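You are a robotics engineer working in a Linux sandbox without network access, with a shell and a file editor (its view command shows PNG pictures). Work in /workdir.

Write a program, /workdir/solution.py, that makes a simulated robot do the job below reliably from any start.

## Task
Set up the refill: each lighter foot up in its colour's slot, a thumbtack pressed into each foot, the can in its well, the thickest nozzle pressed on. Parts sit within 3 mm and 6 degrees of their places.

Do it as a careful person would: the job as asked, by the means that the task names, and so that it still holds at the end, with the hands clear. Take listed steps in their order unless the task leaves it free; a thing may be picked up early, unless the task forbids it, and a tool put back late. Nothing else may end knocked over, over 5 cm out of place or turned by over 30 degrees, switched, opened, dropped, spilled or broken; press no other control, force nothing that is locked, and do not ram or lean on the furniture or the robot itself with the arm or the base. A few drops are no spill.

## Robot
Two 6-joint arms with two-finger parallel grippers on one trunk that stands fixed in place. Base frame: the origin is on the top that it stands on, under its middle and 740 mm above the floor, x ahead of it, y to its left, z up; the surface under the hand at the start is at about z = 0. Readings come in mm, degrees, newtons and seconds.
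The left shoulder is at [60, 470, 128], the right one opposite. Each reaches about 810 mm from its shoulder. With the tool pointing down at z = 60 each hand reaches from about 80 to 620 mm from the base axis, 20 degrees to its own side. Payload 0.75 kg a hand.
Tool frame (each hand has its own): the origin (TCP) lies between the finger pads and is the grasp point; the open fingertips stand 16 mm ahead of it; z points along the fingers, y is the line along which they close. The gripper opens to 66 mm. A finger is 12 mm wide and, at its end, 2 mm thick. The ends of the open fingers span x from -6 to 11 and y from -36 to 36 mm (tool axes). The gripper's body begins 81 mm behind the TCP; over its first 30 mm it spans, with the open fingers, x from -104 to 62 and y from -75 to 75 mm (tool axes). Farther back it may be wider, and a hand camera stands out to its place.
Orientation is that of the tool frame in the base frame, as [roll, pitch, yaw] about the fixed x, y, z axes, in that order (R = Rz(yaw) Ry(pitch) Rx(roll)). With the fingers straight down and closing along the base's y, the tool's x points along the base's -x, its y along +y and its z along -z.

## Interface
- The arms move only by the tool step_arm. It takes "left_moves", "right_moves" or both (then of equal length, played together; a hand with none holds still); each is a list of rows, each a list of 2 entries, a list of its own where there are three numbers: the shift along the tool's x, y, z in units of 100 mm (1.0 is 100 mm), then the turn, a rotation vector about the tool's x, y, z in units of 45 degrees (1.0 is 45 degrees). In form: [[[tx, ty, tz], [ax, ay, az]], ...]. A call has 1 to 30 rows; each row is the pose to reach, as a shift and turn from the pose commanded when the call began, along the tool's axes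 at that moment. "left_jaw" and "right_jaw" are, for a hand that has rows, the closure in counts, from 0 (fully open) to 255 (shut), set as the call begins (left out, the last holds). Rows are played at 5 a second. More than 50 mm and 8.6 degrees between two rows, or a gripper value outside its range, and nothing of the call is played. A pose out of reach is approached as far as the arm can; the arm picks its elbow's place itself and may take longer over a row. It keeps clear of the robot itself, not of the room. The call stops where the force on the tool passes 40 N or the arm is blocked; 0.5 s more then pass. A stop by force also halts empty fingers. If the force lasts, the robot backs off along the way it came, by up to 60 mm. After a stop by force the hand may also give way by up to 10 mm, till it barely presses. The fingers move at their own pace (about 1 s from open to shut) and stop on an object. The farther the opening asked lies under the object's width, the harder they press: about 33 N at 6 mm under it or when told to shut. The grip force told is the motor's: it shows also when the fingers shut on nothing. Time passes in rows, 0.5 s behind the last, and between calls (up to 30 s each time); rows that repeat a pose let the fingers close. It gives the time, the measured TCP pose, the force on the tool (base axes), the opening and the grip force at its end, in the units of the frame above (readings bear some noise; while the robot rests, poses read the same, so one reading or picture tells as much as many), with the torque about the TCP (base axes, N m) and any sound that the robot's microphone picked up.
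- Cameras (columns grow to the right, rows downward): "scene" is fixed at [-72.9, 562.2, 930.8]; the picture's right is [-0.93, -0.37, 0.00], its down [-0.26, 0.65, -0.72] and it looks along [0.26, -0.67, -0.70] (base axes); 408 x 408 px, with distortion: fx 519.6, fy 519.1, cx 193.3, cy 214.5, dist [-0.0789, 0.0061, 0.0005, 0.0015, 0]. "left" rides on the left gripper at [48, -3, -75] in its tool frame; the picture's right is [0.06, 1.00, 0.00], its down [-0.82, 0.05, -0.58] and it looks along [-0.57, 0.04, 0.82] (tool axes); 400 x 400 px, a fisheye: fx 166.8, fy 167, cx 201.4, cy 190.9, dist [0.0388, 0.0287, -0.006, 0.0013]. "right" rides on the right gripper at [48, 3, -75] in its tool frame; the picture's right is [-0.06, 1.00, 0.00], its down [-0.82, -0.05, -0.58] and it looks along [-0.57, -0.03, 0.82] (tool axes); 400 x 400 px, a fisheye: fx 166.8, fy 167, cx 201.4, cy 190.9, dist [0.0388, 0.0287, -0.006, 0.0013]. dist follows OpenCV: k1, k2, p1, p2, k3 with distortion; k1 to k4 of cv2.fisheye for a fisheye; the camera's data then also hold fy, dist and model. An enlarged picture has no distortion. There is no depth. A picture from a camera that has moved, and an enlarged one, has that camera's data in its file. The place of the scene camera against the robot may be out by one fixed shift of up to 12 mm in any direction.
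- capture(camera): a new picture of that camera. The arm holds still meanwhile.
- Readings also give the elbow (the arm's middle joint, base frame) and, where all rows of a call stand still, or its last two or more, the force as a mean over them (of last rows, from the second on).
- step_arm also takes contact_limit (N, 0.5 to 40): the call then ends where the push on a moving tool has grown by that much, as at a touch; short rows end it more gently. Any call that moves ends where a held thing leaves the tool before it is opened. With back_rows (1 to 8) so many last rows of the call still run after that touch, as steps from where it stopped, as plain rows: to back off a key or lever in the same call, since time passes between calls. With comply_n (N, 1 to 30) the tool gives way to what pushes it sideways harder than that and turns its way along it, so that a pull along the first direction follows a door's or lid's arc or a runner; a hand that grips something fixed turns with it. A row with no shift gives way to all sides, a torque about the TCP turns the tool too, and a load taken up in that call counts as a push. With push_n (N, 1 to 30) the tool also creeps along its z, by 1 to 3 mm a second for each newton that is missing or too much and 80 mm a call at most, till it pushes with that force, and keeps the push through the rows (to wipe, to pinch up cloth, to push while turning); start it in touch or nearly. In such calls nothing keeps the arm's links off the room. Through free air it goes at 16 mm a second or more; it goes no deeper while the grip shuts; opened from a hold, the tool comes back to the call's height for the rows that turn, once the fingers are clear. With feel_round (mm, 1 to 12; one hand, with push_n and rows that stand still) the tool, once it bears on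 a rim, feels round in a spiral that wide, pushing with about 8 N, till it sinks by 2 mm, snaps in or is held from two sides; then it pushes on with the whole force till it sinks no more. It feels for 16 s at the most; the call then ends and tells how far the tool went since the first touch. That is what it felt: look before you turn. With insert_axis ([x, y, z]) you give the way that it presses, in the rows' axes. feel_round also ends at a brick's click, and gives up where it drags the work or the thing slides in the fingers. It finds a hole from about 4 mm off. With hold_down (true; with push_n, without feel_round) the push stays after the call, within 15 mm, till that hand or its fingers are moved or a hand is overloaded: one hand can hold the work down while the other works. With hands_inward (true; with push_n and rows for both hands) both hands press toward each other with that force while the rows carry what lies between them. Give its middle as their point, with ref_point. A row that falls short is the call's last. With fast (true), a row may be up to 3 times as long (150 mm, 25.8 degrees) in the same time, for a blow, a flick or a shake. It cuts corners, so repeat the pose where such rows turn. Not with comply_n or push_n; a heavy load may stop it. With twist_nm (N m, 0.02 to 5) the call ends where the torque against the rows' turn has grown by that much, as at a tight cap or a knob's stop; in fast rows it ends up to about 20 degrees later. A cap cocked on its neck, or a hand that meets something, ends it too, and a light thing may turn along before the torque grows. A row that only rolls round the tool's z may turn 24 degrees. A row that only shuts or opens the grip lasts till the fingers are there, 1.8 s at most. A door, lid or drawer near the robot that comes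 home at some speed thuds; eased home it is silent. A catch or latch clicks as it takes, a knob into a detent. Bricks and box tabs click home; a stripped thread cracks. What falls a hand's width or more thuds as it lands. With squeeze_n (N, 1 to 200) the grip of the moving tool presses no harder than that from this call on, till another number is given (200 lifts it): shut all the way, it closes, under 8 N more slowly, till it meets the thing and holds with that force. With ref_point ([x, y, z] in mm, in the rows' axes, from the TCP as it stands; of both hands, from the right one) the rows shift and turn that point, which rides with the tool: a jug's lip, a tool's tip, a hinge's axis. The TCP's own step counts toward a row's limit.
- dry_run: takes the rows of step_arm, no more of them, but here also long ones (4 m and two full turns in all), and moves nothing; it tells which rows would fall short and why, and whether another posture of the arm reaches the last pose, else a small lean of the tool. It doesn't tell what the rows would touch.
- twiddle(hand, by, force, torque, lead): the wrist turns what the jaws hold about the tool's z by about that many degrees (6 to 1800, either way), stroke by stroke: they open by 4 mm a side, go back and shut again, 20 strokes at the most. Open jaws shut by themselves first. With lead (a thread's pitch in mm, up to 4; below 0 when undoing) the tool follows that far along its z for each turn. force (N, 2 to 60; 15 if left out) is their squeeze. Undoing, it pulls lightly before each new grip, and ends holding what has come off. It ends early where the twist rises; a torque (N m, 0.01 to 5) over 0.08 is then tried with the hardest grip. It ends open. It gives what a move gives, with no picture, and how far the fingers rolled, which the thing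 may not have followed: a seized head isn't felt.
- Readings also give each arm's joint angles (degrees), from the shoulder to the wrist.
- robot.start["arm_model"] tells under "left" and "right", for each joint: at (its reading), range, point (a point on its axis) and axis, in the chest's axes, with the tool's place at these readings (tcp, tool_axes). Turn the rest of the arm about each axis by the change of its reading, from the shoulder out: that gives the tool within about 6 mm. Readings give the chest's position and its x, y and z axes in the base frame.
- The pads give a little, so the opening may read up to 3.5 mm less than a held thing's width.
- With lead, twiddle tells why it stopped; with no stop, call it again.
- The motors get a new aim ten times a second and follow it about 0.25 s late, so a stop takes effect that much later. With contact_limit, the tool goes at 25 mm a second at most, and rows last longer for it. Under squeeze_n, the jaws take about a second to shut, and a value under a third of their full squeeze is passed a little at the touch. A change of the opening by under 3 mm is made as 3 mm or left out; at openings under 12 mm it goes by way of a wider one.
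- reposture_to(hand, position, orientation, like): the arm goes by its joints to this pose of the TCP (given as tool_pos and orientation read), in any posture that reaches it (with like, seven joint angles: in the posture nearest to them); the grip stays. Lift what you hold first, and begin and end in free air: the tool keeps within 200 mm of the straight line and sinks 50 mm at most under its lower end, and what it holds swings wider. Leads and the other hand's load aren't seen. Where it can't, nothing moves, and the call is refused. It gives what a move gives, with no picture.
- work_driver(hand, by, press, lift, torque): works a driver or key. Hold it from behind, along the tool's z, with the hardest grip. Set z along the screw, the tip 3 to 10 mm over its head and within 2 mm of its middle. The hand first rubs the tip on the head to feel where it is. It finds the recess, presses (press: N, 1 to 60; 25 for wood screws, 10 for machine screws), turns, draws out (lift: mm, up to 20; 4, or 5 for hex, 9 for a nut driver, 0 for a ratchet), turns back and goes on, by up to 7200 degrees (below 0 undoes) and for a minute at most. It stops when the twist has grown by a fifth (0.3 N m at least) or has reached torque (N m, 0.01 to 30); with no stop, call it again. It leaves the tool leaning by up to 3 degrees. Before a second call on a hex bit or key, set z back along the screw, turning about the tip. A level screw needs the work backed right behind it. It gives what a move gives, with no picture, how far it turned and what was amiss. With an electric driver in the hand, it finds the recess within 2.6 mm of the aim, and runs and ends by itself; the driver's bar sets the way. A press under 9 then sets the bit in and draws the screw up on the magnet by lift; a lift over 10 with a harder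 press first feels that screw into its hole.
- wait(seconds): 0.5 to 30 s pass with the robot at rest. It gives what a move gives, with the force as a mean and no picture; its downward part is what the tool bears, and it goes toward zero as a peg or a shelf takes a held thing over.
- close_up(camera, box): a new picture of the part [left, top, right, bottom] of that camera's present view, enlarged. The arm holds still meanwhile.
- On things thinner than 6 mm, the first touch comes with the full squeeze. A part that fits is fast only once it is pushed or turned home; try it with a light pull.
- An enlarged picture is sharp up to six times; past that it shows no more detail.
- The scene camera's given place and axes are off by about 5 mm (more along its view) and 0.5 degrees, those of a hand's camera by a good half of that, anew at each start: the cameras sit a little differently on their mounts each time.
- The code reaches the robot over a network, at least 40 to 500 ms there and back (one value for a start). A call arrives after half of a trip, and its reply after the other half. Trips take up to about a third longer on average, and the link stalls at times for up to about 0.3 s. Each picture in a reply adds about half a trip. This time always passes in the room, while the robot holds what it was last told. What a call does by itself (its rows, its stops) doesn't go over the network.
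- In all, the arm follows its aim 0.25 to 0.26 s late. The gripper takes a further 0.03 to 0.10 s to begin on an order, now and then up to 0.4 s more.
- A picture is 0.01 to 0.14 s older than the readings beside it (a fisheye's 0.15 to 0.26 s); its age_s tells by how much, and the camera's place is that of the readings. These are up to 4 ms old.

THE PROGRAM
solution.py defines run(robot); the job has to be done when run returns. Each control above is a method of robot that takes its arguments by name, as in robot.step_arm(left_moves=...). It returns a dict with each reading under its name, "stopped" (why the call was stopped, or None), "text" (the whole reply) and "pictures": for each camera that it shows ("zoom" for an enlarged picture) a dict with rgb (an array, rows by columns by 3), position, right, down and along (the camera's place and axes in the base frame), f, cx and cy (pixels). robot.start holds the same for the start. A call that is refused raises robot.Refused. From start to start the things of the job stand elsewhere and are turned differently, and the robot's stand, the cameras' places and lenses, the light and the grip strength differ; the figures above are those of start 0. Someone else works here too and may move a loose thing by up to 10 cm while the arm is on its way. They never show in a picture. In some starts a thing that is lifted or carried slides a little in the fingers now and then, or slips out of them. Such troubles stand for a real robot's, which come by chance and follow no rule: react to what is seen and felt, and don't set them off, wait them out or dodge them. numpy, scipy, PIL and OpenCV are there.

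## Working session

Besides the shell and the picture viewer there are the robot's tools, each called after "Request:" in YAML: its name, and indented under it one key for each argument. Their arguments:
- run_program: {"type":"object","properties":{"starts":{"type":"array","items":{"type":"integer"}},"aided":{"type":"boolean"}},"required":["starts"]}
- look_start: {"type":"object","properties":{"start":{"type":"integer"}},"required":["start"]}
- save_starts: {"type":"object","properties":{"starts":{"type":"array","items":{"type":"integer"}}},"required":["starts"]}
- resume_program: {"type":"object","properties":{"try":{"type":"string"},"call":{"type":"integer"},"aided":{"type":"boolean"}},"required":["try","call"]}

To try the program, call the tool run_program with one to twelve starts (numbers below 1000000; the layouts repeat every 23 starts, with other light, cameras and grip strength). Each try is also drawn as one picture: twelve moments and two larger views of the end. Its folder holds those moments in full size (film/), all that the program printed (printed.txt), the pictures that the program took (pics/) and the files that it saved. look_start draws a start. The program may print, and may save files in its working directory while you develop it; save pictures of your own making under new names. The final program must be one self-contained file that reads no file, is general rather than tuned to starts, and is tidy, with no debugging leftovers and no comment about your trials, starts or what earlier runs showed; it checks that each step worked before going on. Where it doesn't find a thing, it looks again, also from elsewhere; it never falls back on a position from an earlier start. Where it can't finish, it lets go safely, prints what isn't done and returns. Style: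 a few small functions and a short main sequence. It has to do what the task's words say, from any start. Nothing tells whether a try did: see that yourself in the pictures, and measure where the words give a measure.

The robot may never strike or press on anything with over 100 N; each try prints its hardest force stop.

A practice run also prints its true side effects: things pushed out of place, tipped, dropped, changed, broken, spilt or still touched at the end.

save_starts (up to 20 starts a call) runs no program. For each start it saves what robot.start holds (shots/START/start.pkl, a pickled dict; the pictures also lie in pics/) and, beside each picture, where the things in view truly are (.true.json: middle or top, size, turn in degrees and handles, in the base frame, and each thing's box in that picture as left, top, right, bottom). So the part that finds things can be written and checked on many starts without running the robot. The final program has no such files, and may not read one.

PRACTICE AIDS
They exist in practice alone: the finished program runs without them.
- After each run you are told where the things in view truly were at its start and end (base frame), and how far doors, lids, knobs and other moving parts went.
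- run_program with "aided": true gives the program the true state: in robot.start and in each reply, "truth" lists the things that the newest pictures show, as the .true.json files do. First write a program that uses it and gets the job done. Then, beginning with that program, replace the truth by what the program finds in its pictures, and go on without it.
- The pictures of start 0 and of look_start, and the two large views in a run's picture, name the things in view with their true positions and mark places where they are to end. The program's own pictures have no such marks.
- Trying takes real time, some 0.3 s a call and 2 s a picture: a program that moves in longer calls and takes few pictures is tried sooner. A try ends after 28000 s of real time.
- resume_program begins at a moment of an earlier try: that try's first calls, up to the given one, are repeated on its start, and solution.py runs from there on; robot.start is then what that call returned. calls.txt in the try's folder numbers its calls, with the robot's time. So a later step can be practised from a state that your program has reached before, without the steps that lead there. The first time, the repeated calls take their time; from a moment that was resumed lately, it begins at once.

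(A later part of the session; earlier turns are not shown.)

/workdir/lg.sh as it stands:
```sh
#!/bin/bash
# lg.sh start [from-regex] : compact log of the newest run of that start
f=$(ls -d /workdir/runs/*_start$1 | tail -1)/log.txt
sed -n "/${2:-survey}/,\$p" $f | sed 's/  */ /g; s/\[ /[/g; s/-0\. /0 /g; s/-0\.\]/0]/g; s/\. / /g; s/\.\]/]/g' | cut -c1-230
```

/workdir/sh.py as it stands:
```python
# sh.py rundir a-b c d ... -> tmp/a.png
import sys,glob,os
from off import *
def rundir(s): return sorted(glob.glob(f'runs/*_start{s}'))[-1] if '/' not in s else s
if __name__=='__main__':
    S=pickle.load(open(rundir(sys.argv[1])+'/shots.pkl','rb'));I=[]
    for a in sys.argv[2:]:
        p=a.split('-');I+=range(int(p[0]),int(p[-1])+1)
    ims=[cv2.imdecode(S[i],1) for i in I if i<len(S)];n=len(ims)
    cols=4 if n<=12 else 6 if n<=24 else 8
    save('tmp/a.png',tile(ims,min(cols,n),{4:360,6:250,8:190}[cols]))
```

```bash
cd /workdir; ./lg.sh 28 | awk '$1>=660 && $1<=935' | cut -c1-200; echo; ./lg.sh 27 | awk '$1>=1700 && $1<=2300' | grep -v -E "make_way|spot@|close_in" | cut -c1-180 | head -50
```

```text
 662 #370 grip 23.6/31N/-1
 663 #371 = None [-182 -134 17] head-92 lean15 roll180 w23.6
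 663 #371 spare_place yellow lighter <right open40>
 663 #373 = [-68.6 -288.6 6.9] down45 
 676 #382 push 7.7:3(0.5,-1.5) 5.9:4(0.5,-1.0) 4.1:3(0.5,-0.4) 3.9:3 2.9:12 lat [0.4 -0.4] F [-0.3 1.6 12.1] w 23.6
 689 #393 spot@22 ['[-67.9 -286.9 6.9] down44 0.98']
 689 #394 pick yellow lighter <right open40>
 704 #400 refit@23 lighter [-65.2 -289.5 6.9] down44 0.98 moved [2.7 -2.6 0 ] dz0.0
 704 #400 spot@24 ['[-65.2 -289.5 6.9] down44 0.98']
 730 #410 close_in 7 [-3.4 0 -7.2] [0.2 0.7 -0.6]
 772 #450 push 12.0:3(3.3,-0.0) 11.9:3(3.1,0.0) 11.8:3(3.0,0.1) 11.7:3 11.8:3 11.7:3 . 10.4:2 10.4:1 10.4:1 10.4:1 10.4:1 10.4:0 lat [1.8 0.7] F [-0.1 0.2 0 ] w 40.1
 788 #456 close_in 6 [-4.7 0.1 -11.3] [0.1 0.9 -1 ]
 829 #496 push 16.1:2(4.6,-0.1) 16.0:2(4.5,0.1) 15.9:1(4.4,0.2) 15.9:2 15.8:1 16.0:2 . 15.2:1 15.2:0 15.2:0 15.1:0 15.1:0 15.1:0 lat [3.2 0.9] F [-0.5 0.4 0.3] w 40.1
 858 #503 close_in 7 [-1.2 -0.3 -4.2] [0.1 0.2 -0.1]
 899 #543 push 9.1:3(1.1,0.4) 9.0:2(1.0,0.5) 8.9:3(0.9,0.6) 8.8:2 8.8:1 8.5:2 . 7.1:3 7.1:3 7.1:2 7.1:3 7.0:2 6.9:2 lat [-0.2 0.8] F [-0.9 0.5 2 ] w 40.1
 901 #544 grip 0.0/24N/2
 903 #545 !! the yellow lighter isn't in the hand
 903 #545 PRINT Trouble: the yellow lighter isn't in the hand.
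 908 #549 install yellow lighter
 908 #549 make_way blue can
 917 #555 spot@25 ['[-66.9 -288.2 6.9] down44 0.98']
 917 #556 pick yellow lighter <right open40>
 924 #561 refit@26 lighter [-65.2 -288.9 6.9] down44 0.99 moved [1.7 -0.7 0 ] dz0.0
 924 #561 spot@27 ['[-65.2 -288.9 6.9] down44 0.99']
 935 #565 close_in 1 [-1 0 0.5] [0.1 -0.1 0.2]

1724 #882 refit@84 lighter [5.6 40.7 87.3] tilt[0 -0.1] yaw1 0.95 moved [0.1 -0.5 -1 ] dz0.2
1724 #884 refit@86 thumbta [7.8 47.2 113.3] tilt[0.3 -2.7] yaw0 0.89 moved [1.8 0.2 0 ] dz0.4
1765 #895 refit@88 thumbta [4.6 39.9 99.7] tilt[-0.4 2.5] yaw-0 0.89 moved [-0.9 -0.1 -0.3] dz0.3
1781 #900 refit@90 thumbta [5.4 41.2 99.4] tilt[0.4 0 ] yaw-0 0.89 moved [0.2 0.2 0.7] dz0.2
1793 #910 push 9.0:3(0.0,1.1) 7.5:3(0.0,1.3) 5.9:2(-0.4,-0.1) 5.1:3 3.1:4 3.1:4 3.1:5 3.0:8 2.9:7 2.7:9 lat [1.7 0.3] F [1.4 1.4 9.3] w 6.0
1801 #915 inspect tack yellow lighter
1812 #924 refit@92 thumbta [5.3 39.8 99.7] tilt[0.2 -0.9] yaw-0 0.21 moved [-0.2 -1.5 8.7] dz-4.1
1822 #932 refit@94 thumbta [5.8 39.1 100.9] tilt[5.6 -1.3] yaw-0 0.20 moved [0.3 -2.1 9.8] dz-3.8
1832 #940 refit@96 thumbta [5.6 39.1 101 ] tilt[0.4 -3.2] yaw0 0.20 moved [0.1 -2.1 9.9] dz-4.1
1832 #940 !! the green thumbtack on the yellow lighter isn't in its place
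1832 #940 PRINT Trouble: the green thumbtack on the yellow lighter isn't in its place.
1836 #942 install tack yellow lighter
1852 #949 survey 0 0 0 0
1967 #1013 refit@100 can [-260.7 -19.2 127.3] tilt[0 0] yaw-0 0.78 moved [-0.7 1.1 0 ] dz0.0
1967 #1013 = None 
1977 #1018 pick tack yellow lighter <right open24>
1985 #1022 refit@102 thumbta [59.6 -157.8 4.5] down106 0.93 moved [0.5 1.5 0 ] dz0.0
1999 #1029 push 4.2:6(-0.4,0.2) 4.2:8(-0.3,0.2) lat [-0.3 0.2] F [-1.1 -1.1 7.8] w 23.5
2013 #1035 push 3.0:4(-0.2,-0.1) 1.9:2(-0.5,-0.1) 0.3:4(-0.0,-0.1) 0.2:8 lat [0.2 -0.1] F [-1.2 -0.8 7.6] w 23.4
2017 #1037 grip 5.9/33N/6
2019 #1038 = None [65 -175 18] head106 lean40 roll180 w5.9
2019 #1038 insert tack yellow lighter
2043 #1049 refit@104 lighter [6.2 40 87.4] tilt[0 -0.2] yaw-1 0.94 moved [0.7 -1.3 -1 ] dz-0.2
2043 #1051 refit@106 thumbta [6.5 42.3 104.2] tilt[-26.7 -1.2] yaw-0 0.88 moved [2.4 0.2 -3.8] dz-0.1
2058 #1056 refit@108 thumbta [5.5 40.4 98.5] tilt[3 0.2] yaw0 0.87 moved [-0.3 0.4 -0.3] dz0.3
2074 #1062 refit@110 thumbta [5.9 40.3 98.2] tilt[2.3 0.4] yaw-0 0.88 moved [-0.1 0 -0.8] dz-0.1
2084 #1069 push 8.9:3(1.0,0.8) 7.2:4(0.4,0.7) 6.1:6(0.6,0.6) 5.9:6 4.8:7 4.6:8 3.5:11 lat [0.7 0.9] F [2 4.7 10.7] w 5.9
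2091 #1074 inspect tack yellow lighter
2101 #1083 refit@112 thumbta [5.8 40.7 91.7] tilt[-3.8 0.2] yaw0 0.89 moved [0.3 -0.5 -0.1] dz-1.1
2101 #1083 = True 
2101 #1083 settle tack yellow lighter
2139 #1095 grip 6.0/33N/5
2151 #1105 ** right snap [5.1 44.5 106.2] [2.4 2.5 16.2]
2151 #1105 push 3.3:7(-0.5,-0.6) 3.1:6(-0.4,-0.1) 3.1:10(-0.5,0.5) 3.1:12 3.1:14 2.5:16 2.4:17 2.2:18 2.1:18 -1.8:16 lat [-0.4 -0.2] F [2.4 2.5 16.2] w 5.9
2160 #1112 inspect tack yellow lighter
2183 #1123 refit@114 thumbta [6.9 40.1 86.7] tilt[-2.4 0 ] yaw-0 0.92 moved [1.4 -1.1 -1.6] dz-0.8
2183 #1123 = True 
2187 #1125 install tack red lighter
2207 #1133 clear_away tack red lighter
2218 #1137 easiest_grasp tack red lighter
2218 #1146 = <right open37> 2.27 
2218 #1146 pick tack red lighter <right open37>
2235 #1151 refit@117 thumbta [-58.8 42.8 4.4] down132 0.94 moved [0.3 -0.2 0 ] dz0.0
2251 #1159 push 2.8:3(-0.9,-1.3) 1.0:6(-0.8,-1.5) 1.0:8(-0.7,-1.3) lat [-0.7 -1.3] F [-3.8 -5.3 8.1] w 36.6
2255 #1162 grip 7.5/33N/3
2257 #1163 = None [-61 41 18] head-3 lean8 roll180 w7.5
2257 #1163 spare_place tack red lighter <right open37>
2257 #1165 = [-60 -158 4.5] down90 
2272 #1174 push 7.2:3(0.8,-0.1) 5.4:4(0.3,0.3) 3.5:3(0.4,-0.1) 2.4:4 2.2:16 lat [0.2 -0.1] F [-2 0.1 15.9] w 7.5
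2285 #1184 pick tack red lighter <right open24>
```

```bash
cd /workdir; rm -f tmp/a.png; python sh.py 27 86-97
```

```text
(no output)
```

View /workdir/tmp/a.png

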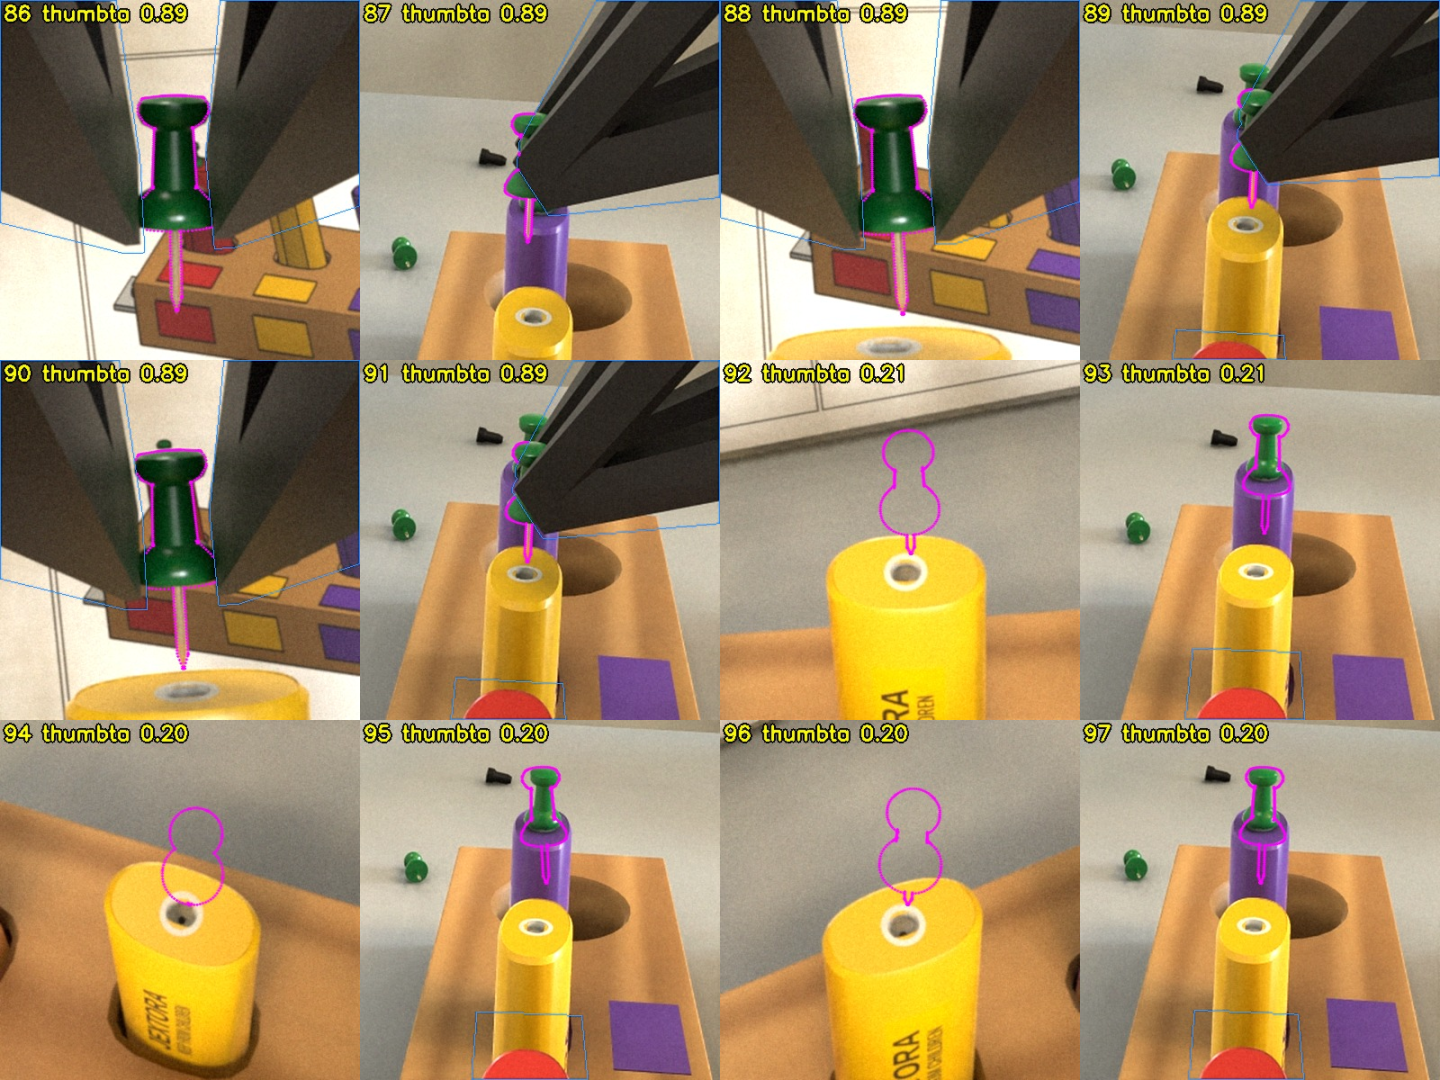

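```bash
cd /workdir; ./lg.sh 23 | awk '$1>=2700 && $1<=3720' | grep -v -E "make_way|spot@|close_in" | cut -c1-170 | head -64
```

```text
2727 #1270 refit@113 nozzle [61.5 -112.4 3.8] down11 0.88 moved [0.1 0 0 ] dz0.0
2751 #1280 push 3.5:3(-0.5,0.8) 2.5:3(-0.8,0.6) 0.7:3(-0.9,0.6) -0.5:7 lat [-1.2 0.4] F [-1.1 -1.3 7 ] w 25.9
2766 #1286 push 3.9:4(-0.3,0.5) 1.8:3(-0.3,0.4) 0.1:2(-0.1,0.4) 0.0:9 lat [-0.1 0.4] F [-3.7 -2 8.6] w 25.9
2772 #1289 grip 6.4/27N/2
2774 #1290 = None [57 -117 19] head120 lean14 roll0 w6.4
2774 #1290 spare_place black nozzle <right open26>
2774 #1292 = [44.5 -175.5 4.6] down45 
2813 #1307 push 8.1:2(-0.4,-0.7) 5.3:3(-0.3,-0.7) 4.1:4(-0.7,-0.3) 2.1:2 0.9:2 -0.7:3 -1.9:5 -2.0:11 lat [-0.3 -0.1] F [0.4 -0.7 11.2] w 6.4
2829 #1317 clear_away black nozzle
2839 #1320 easiest_grasp black nozzle
2839 #1322 = <right open23> 2.93 
2839 #1322 pick black nozzle <right open23>
2848 #1326 refit@116 nozzle [44.9 -178.9 3.8] down23 0.94 moved [0.3 0 0 ] dz0.0
2866 #1334 push 3.1:2(-0.5,0.2) 2.7:2(0.1,0.4) 0.1:3(-0.4,-0.3) -0.8:7 lat [-0.1 -0.2] F [0.5 0 7 ] w 23.0
2869 #1336 grip 6.7/27N/5
2871 #1337 = None [41 -181 16] head23 lean8 roll0 w6.4
2871 #1337 spare_place black nozzle <right open23>
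2871 #1339 = [4.5 -235.5 4.6] down45 
2890 #1350 push 7.4:4(0.7,-0.3) 5.7:4(-0.1,-0.4) 4.0:3(-0.4,-0.6) 2.3:2 0.8:4 -0.7:3 -1.7:7 lat [-0.2 -0.5] F [2.8 0.5 7.1] w 6.4
2905 #1361 pick black nozzle <right open23>
2921 #1366 refit@119 nozzle [4 -236.4 3.8] down47 0.96 moved [-1.2 0.1 0 ] dz0.0
2955 #1378 push 3.0:1(-0.9,0.6) 1.9:2(-0.7,0.7) 0.4:3(-1.1,1.0) -0.2:17 lat [-0.5 0.2] F [-12.6 -3.1 17.3] w 21.4
2961 #1381 grip 4.2/27N/1
2963 #1382 = None [-9 -250 13] head47 lean40 roll180 w4.2
2963 #1382 insert black nozzle
2997 #1395 refit@121 can [0.6 -73.9 133.5] tilt[0 0] yaw-0 1.05 moved [-0.2 0.7 -0.5] dz-1.2
2997 #1397 refit@123 nozzle [0.9 -74.8 159.4] tilt[-0.1 0.2] yaw0 0.88 moved [1.7 0.4 0.3] dz-1.4
3042 #1408 refit@125 nozzle [0.3 -73.8 148.5] tilt[-0.3 -0.1] yaw0 0.87 moved [0.1 -0.3 -1.3] dz-1.9
3052 #1414 push 7.0:4(0.0,0.2) 5.0:2(-0.1,0.3) 4.9:5(0.3,0.4) 5.0:6 4.9:8 4.8:9 lat [1.1 0.5] F [-1.1 1.2 9.4] w 4.2
3065 #1424 refit@127 can [0.3 -74.1 133.3] tilt[0 0] yaw-0 1.04 moved [-0.4 0.5 -0.7] dz-1.1
3065 #1426 refit@129 nozzle [1.2 -72.3 166 ] tilt[-0.4 -0.8] yaw-0 0.89 moved [-0.5 0.3 -0.6] dz-1.2
3074 #1430 refit@131 nozzle [0.7 -74.3 148 ] tilt[-0.1 0.1] yaw-0 0.88 moved [0.2 -0.1 -1.3] dz-1.8
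3086 #1437 push 6.2:3(0.5,-0.3) 4.9:5(0.7,-0.0) 5.0:4(1.1,0.4) 4.9:8 4.6:6 4.6:8 4.6:10 lat [1.2 0.3] F [0.3 0.3 9.8] w 4.2
3098 #1447 refit@133 can [0.3 -74.4 133.3] tilt[0 0] yaw-0 1.04 moved [-0.4 0.2 -0.7] dz-1.2
3098 #1449 refit@135 nozzle [1.8 -72.1 168.1] tilt[-0.4 -1.3] yaw-0 0.88 moved [-0.2 -0.3 -0.4] dz-1.4
3118 #1455 refit@137 nozzle [0.5 -74.4 148.7] tilt[-0.2 0.2] yaw-0 0.89 moved [0.4 0 -0.8] dz-1.9
3127 #1461 push 7.3:3(0.8,-0.6) 5.7:3(0.9,-0.7) 5.1:5(1.2,-0.3) 5.1:6 5.1:8 5.1:10 lat [1.5 0.4] F [0.5 0.3 9.8] w 4.2
3140 #1471 refit@139 can [0.3 -74.1 133.4] tilt[0 0] yaw-0 1.00 moved [-0.4 0.5 -0.5] dz-1.1
3140 #1473 refit@141 nozzle [2.4 -72.1 168.5] tilt[-0.8 -1.4] yaw0 0.91 moved [-0.4 0.2 -1.3] dz-1.7
3174 #1482 refit@143 nozzle [0.5 -74.4 149.3] tilt[0 -0.1] yaw0 0.89 moved [0.2 -0.3 -0.5] dz-1.7
3184 #1488 push 7.6:2(-0.0,-0.6) 5.2:2(0.4,-0.6) 5.0:4(0.5,-0.8) 5.0:8 5.0:9 5.0:10 lat [1.2 0.6] F [0.4 0.7 10 ] w 4.2
3197 #1498 refit@145 can [0.4 -74.3 133.2] tilt[0 0] yaw-0 1.01 moved [-0.3 0.3 -0.7] dz-1.2
3197 #1500 refit@147 nozzle [1.3 -72.2 165.8] tilt[-0.6 -1.2] yaw-0 0.89 moved [0.1 0.1 -1.2] dz-1.9
3227 #1508 refit@149 nozzle [0.4 -73.8 149 ] tilt[0.1 0.1] yaw-0 0.90 moved [-0.1 0.2 -0.6] dz-1.9
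3238 #1515 push 7.3:3(0.3,0.4) 5.3:4(0.8,0.7) 5.3:5(0.9,0.6) 5.2:7 5.2:8 5.2:8 5.0:11 lat [0.8 0.6] F [0.4 0.5 11 ] w 4.2
3250 #1525 refit@151 can [0.2 -74.3 133.3] tilt[0 0] yaw-0 1.03 moved [-0.5 0.3 -0.6] dz-1.1
3250 #1527 refit@153 nozzle [2 -72.5 167.1] tilt[-0.6 -1.3] yaw-0 0.92 moved [-0.2 -0.1 -1.1] dz-1.4
3280 #1535 refit@155 nozzle [0.3 -74.4 148.8] tilt[0 -0.1] yaw-0 0.91 moved [0.3 0.1 -0.7] dz-1.7
3291 #1542 push 6.9:3(0.5,0.5) 5.3:3(0.4,-0.7) 5.0:4(0.9,-0.3) 5.0:6 5.0:6 4.9:8 4.7:11 lat [1 0.4] F [1.1 0.6 11 ] w 4.2
3304 #1552 refit@157 can [0.3 -74.1 133.4] tilt[0 0] yaw-0 1.02 moved [-0.4 0.5 -0.5] dz-0.9
3304 #1554 refit@159 nozzle [0.6 -74.2 167 ] tilt[-0.5 -1.2] yaw-0 0.92 moved [-0.1 -0.1 -1 ] dz-1.5
3313 #1558 refit@161 nozzle [0.5 -74.2 149.6] tilt[0 0] yaw-0 0.91 moved [0 0.1 -0.1] dz-1.7
3325 #1565 push 7.3:4(0.3,-0.2) 5.5:4(0.5,-0.2) 5.5:5(0.6,-0.4) 5.5:5 5.5:7 5.5:8 5.6:11 lat [1.6 0.7] F [0.9 0.1 10.6] w 4.2
3337 #1575 refit@163 can [0.1 -74 133.3] tilt[0 0] yaw-0 1.04 moved [-0.6 0.6 -0.6] dz-1.2
3337 #1577 refit@165 nozzle [1.3 -72.1 167.6] tilt[-0.4 -1.2] yaw-0 0.89 moved [0.4 0 -0.6] dz-1.4
3347 #1581 refit@167 nozzle [-0.5 -73.8 148.3] tilt[-0.2 0.1] yaw0 0.92 moved [-0.6 0.1 -1.4] dz-1.8
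3358 #1585 refit@169 nozzle [0.3 -74.3 148.1] tilt[-0.1 0.1] yaw-0 0.91 moved [0.3 -0.4 -1.1] dz-1.8
3370 #1592 push 6.5:4(0.5,-0.7) 5.2:3(0.5,-0.8) 4.8:6(1.1,0.2) 4.8:7 4.7:7 4.7:8 4.7:11 lat [1.4 0.3] F [0.1 0.3 11 ] w 4.2
3371 #1593 !! the black nozzle on the blue can doesn't go in
3371 #1593 PRINT Trouble: the black nozzle on the blue can doesn't go in.
3390 #1599 spare_place black nozzle <right open23>
3390 #1601 = [-60 -273.6 4.6] down90 
3413 #1611 push 7.2:3(0.0,-0.4) 5.0:3(0.3,-0.6) 3.3:2(-0.5,-0.6) 1.5:4 1.1:7 lat [-0.1 -0.7] F [-0.7 -2.6 7.4] w 3.8
3420 #1615 install black nozzle
```

```bash
cd /workdir; rm -f tmp/a.png; python sh.py 23 121-122 125-126 131-132 137-138 149-150 161-162
```

```text
(no output)
```

View /workdir/tmp/a.png

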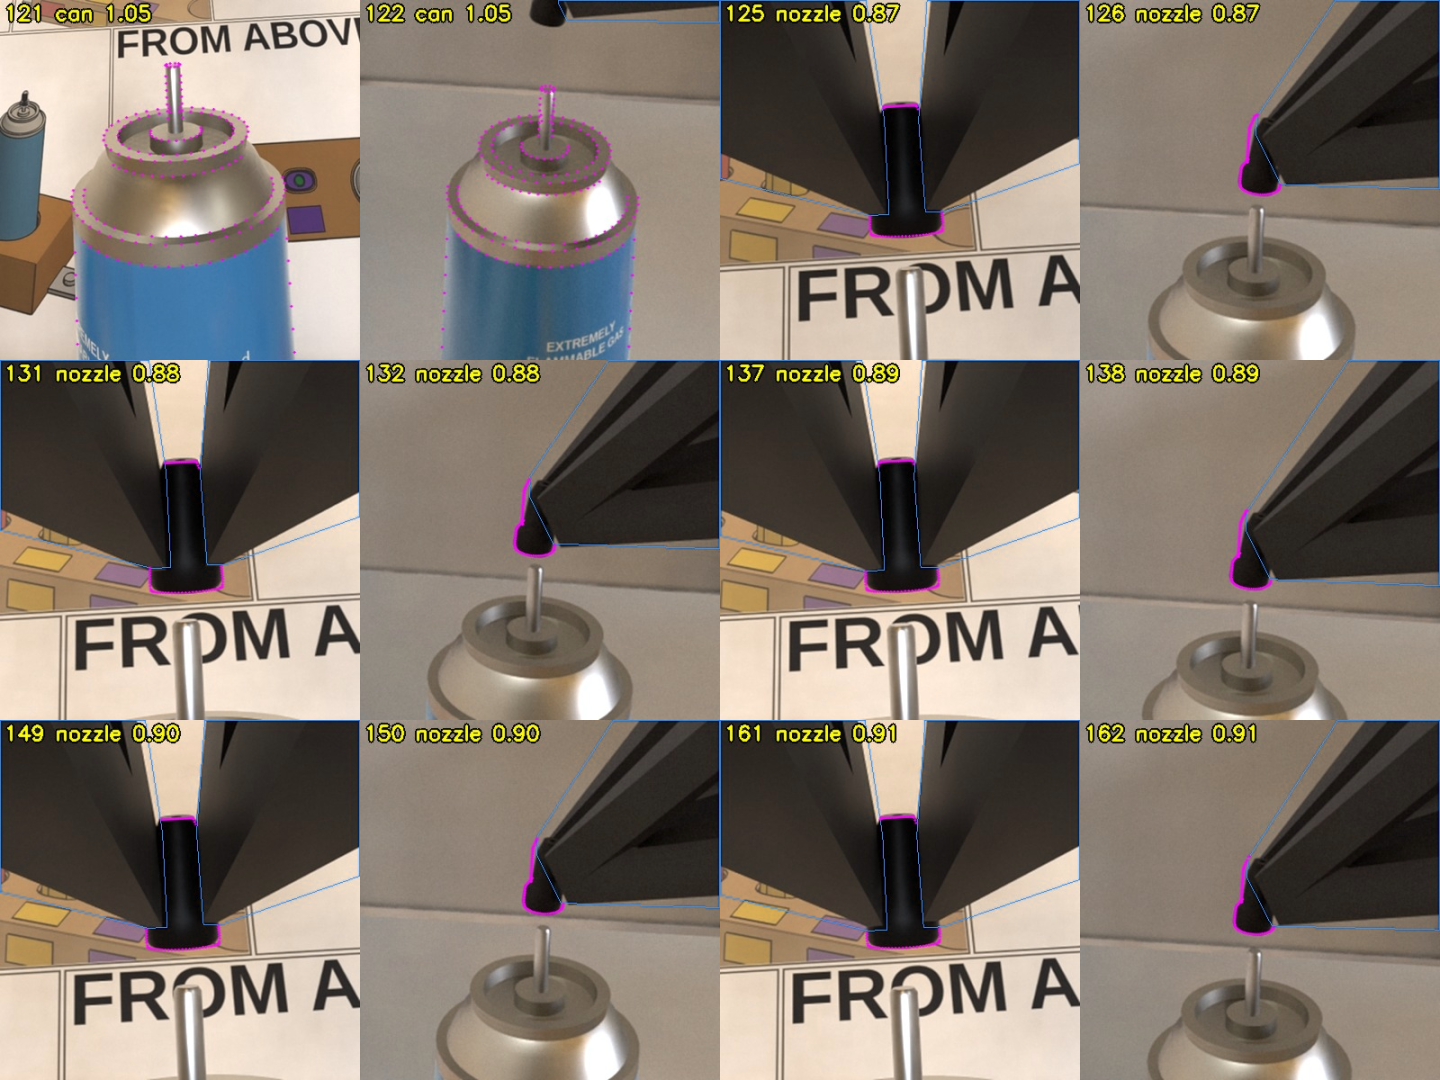

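```bash
cd /workdir; for s in 23 24 25 26 27 28 30 31 32 33 39 42; do ./lg.sh $s "insert black" | sed -n '/insert black/,/inspect/p' | grep push | tail -3 | cut -d' ' -f4- | cut -c1-150 | sed "s/^/$s: /"; done
```

```text
23: 7.2:3(0.0,-0.4) 5.0:3(0.3,-0.6) 3.3:2(-0.5,-0.6) 1.5:4 1.1:7 lat [-0.1 -0.7] F [-0.7 -2.6 7.4] w 3.8
23: 3.9:4(1.4,-0.1) 2.0:4(0.4,0.2) 0.5:2(-0.4,0.3) 0.3:8 lat [-0.3 0.2] F [0 -1.9 7.9] w 22.7
23: 7.2:4(-0.1,0.2) 4.9:3(0.1,0.0) 3.3:4(0.4,0.2) 2.9:4 3.0:5 2.9:8 2.8:8 2.7:11 lat [1 0.6] F [0.1 0.6 11 ] w 4.2
24: 8.4:2(0.0,0.2) 7.4:4(0.2,0.3) 3.7:3(-0.3,-0.2) 2.6:4 2.1:4 0.5:4 0.2:8 lat [0.5 0.6] F [0 -0.8 7.7] w 4.0
25: 6.6:3(0.4,0.2) 5.2:2(0.8,0.6) 4.0:3(0.6,0.3) 2.4:2 0.7:3 -0.3:7 -0.6:10 lat [0.9 0.6] F [0.3 0.8 10.5] w 3.9
26: 7.2:3(-0.3,-0.3) 5.6:4(-0.1,0.2) 3.7:2(-0.5,-0.2) 3.1:3 1.2:5 1.1:6 1.0:7 0.1:7 -2.2:7 -3.3:8 -4.7:7 lat [0.3 0.8] F [2.6 -0.3 7.4] w 7.1
27: 7.1:3(0.1,0.8) 5.1:3(-0.2,-0.4) 4.7:2(0.0,-0.5) 2.7:4 1.8:4 1.3:4 1.3:7 1.6:8 1.4:9 lat [1.2 0.7] F [-0.5 0.1 8.9] w 3.9
28: 7.9:4(-0.3,0.1) 5.9:4(-0.2,0.1) 4.8:3(-0.3,0.1) 3.7:3 1.5:2 0.0:5 -0.2:6 -0.7:8 lat [0.4 0.2] F [0.6 0.2 8.5] w 4.8
30: 6.4:3(-0.1,-0.4) 5.7:4(-0.1,-0.0) 4.0:4(-0.0,-0.0) 2.7:3 1.2:3 0.5:10 lat [0.7 0.4] F [3.1 2.4 10.1] w 3.8
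31: 6.9:4(0.1,-0.5) 4.9:3(0.2,-0.2) 3.3:3(-0.0,-0.4) 1.5:4 0.8:6 0.8:8 0.7:10 lat [1.7 0.1] F [1.1 4.3 10 ] w 4.0
32: 6.9:3(-0.1,-0.4) 5.3:3(-0.2,-0.6) 5.3:5(0.2,-0.1) 5.2:7 5.2:8 5.3:10 lat [1.2 1 ] F [-1.1 0.2 9.6] w 4.0
32: 7.3:4(-0.1,0.3) 5.2:4(-0.2,0.3) 3.3:3(-0.0,0.4) 2.6:4 2.3:5 2.1:6 2.2:9 lat [0.5 0.9] F [-1.3 0.6 8.8] w 4.0
33: 9.3:8(-0.4,-0.2) 9.4:14(0.9,0.8) lat [0.9 0.8] F [-0.5 -1.1 13.9] w 3.8
33: 8.0:7(-0.2,0.5) 8.0:11(0.5,1.3) lat [0.5 1.3] F [2.5 1.3 11.2] w 3.8
33: 7.5:3(0.1,0.2) 4.5:2(0.0,0.3) 4.2:3(-0.1,0.2) 4.0:3 1.9:6 1.8:11 lat [0.8 0.8] F [2.4 2.3 11.4] w 3.8
39: 8.7:3(0.3,0.2) 5.7:3(-0.1,-0.1) 5.0:3(0.1,-0.1) 3.3:2 2.1:4 0.7:4 0.6:10 lat [0.6 0.7] F [0.4 0.2 9.8] w 4.1
42: 6.3:3(-0.0,0.2) 5.5:5(0.1,0.2) 5.6:4(0.5,0.6) 5.4:7 5.4:8 5.4:10 lat [0.8 0.9] F [-0.2 0.8 9.8] w 4.1
42: 7.1:3(0.9,-0.3) 5.1:3(0.9,-0.5) 3.4:3(0.4,0.2) 2.7:4 2.7:4 2.5:7 2.4:9 lat [1.4 0.6] F [0 1.5 9.4] w 3.8
```

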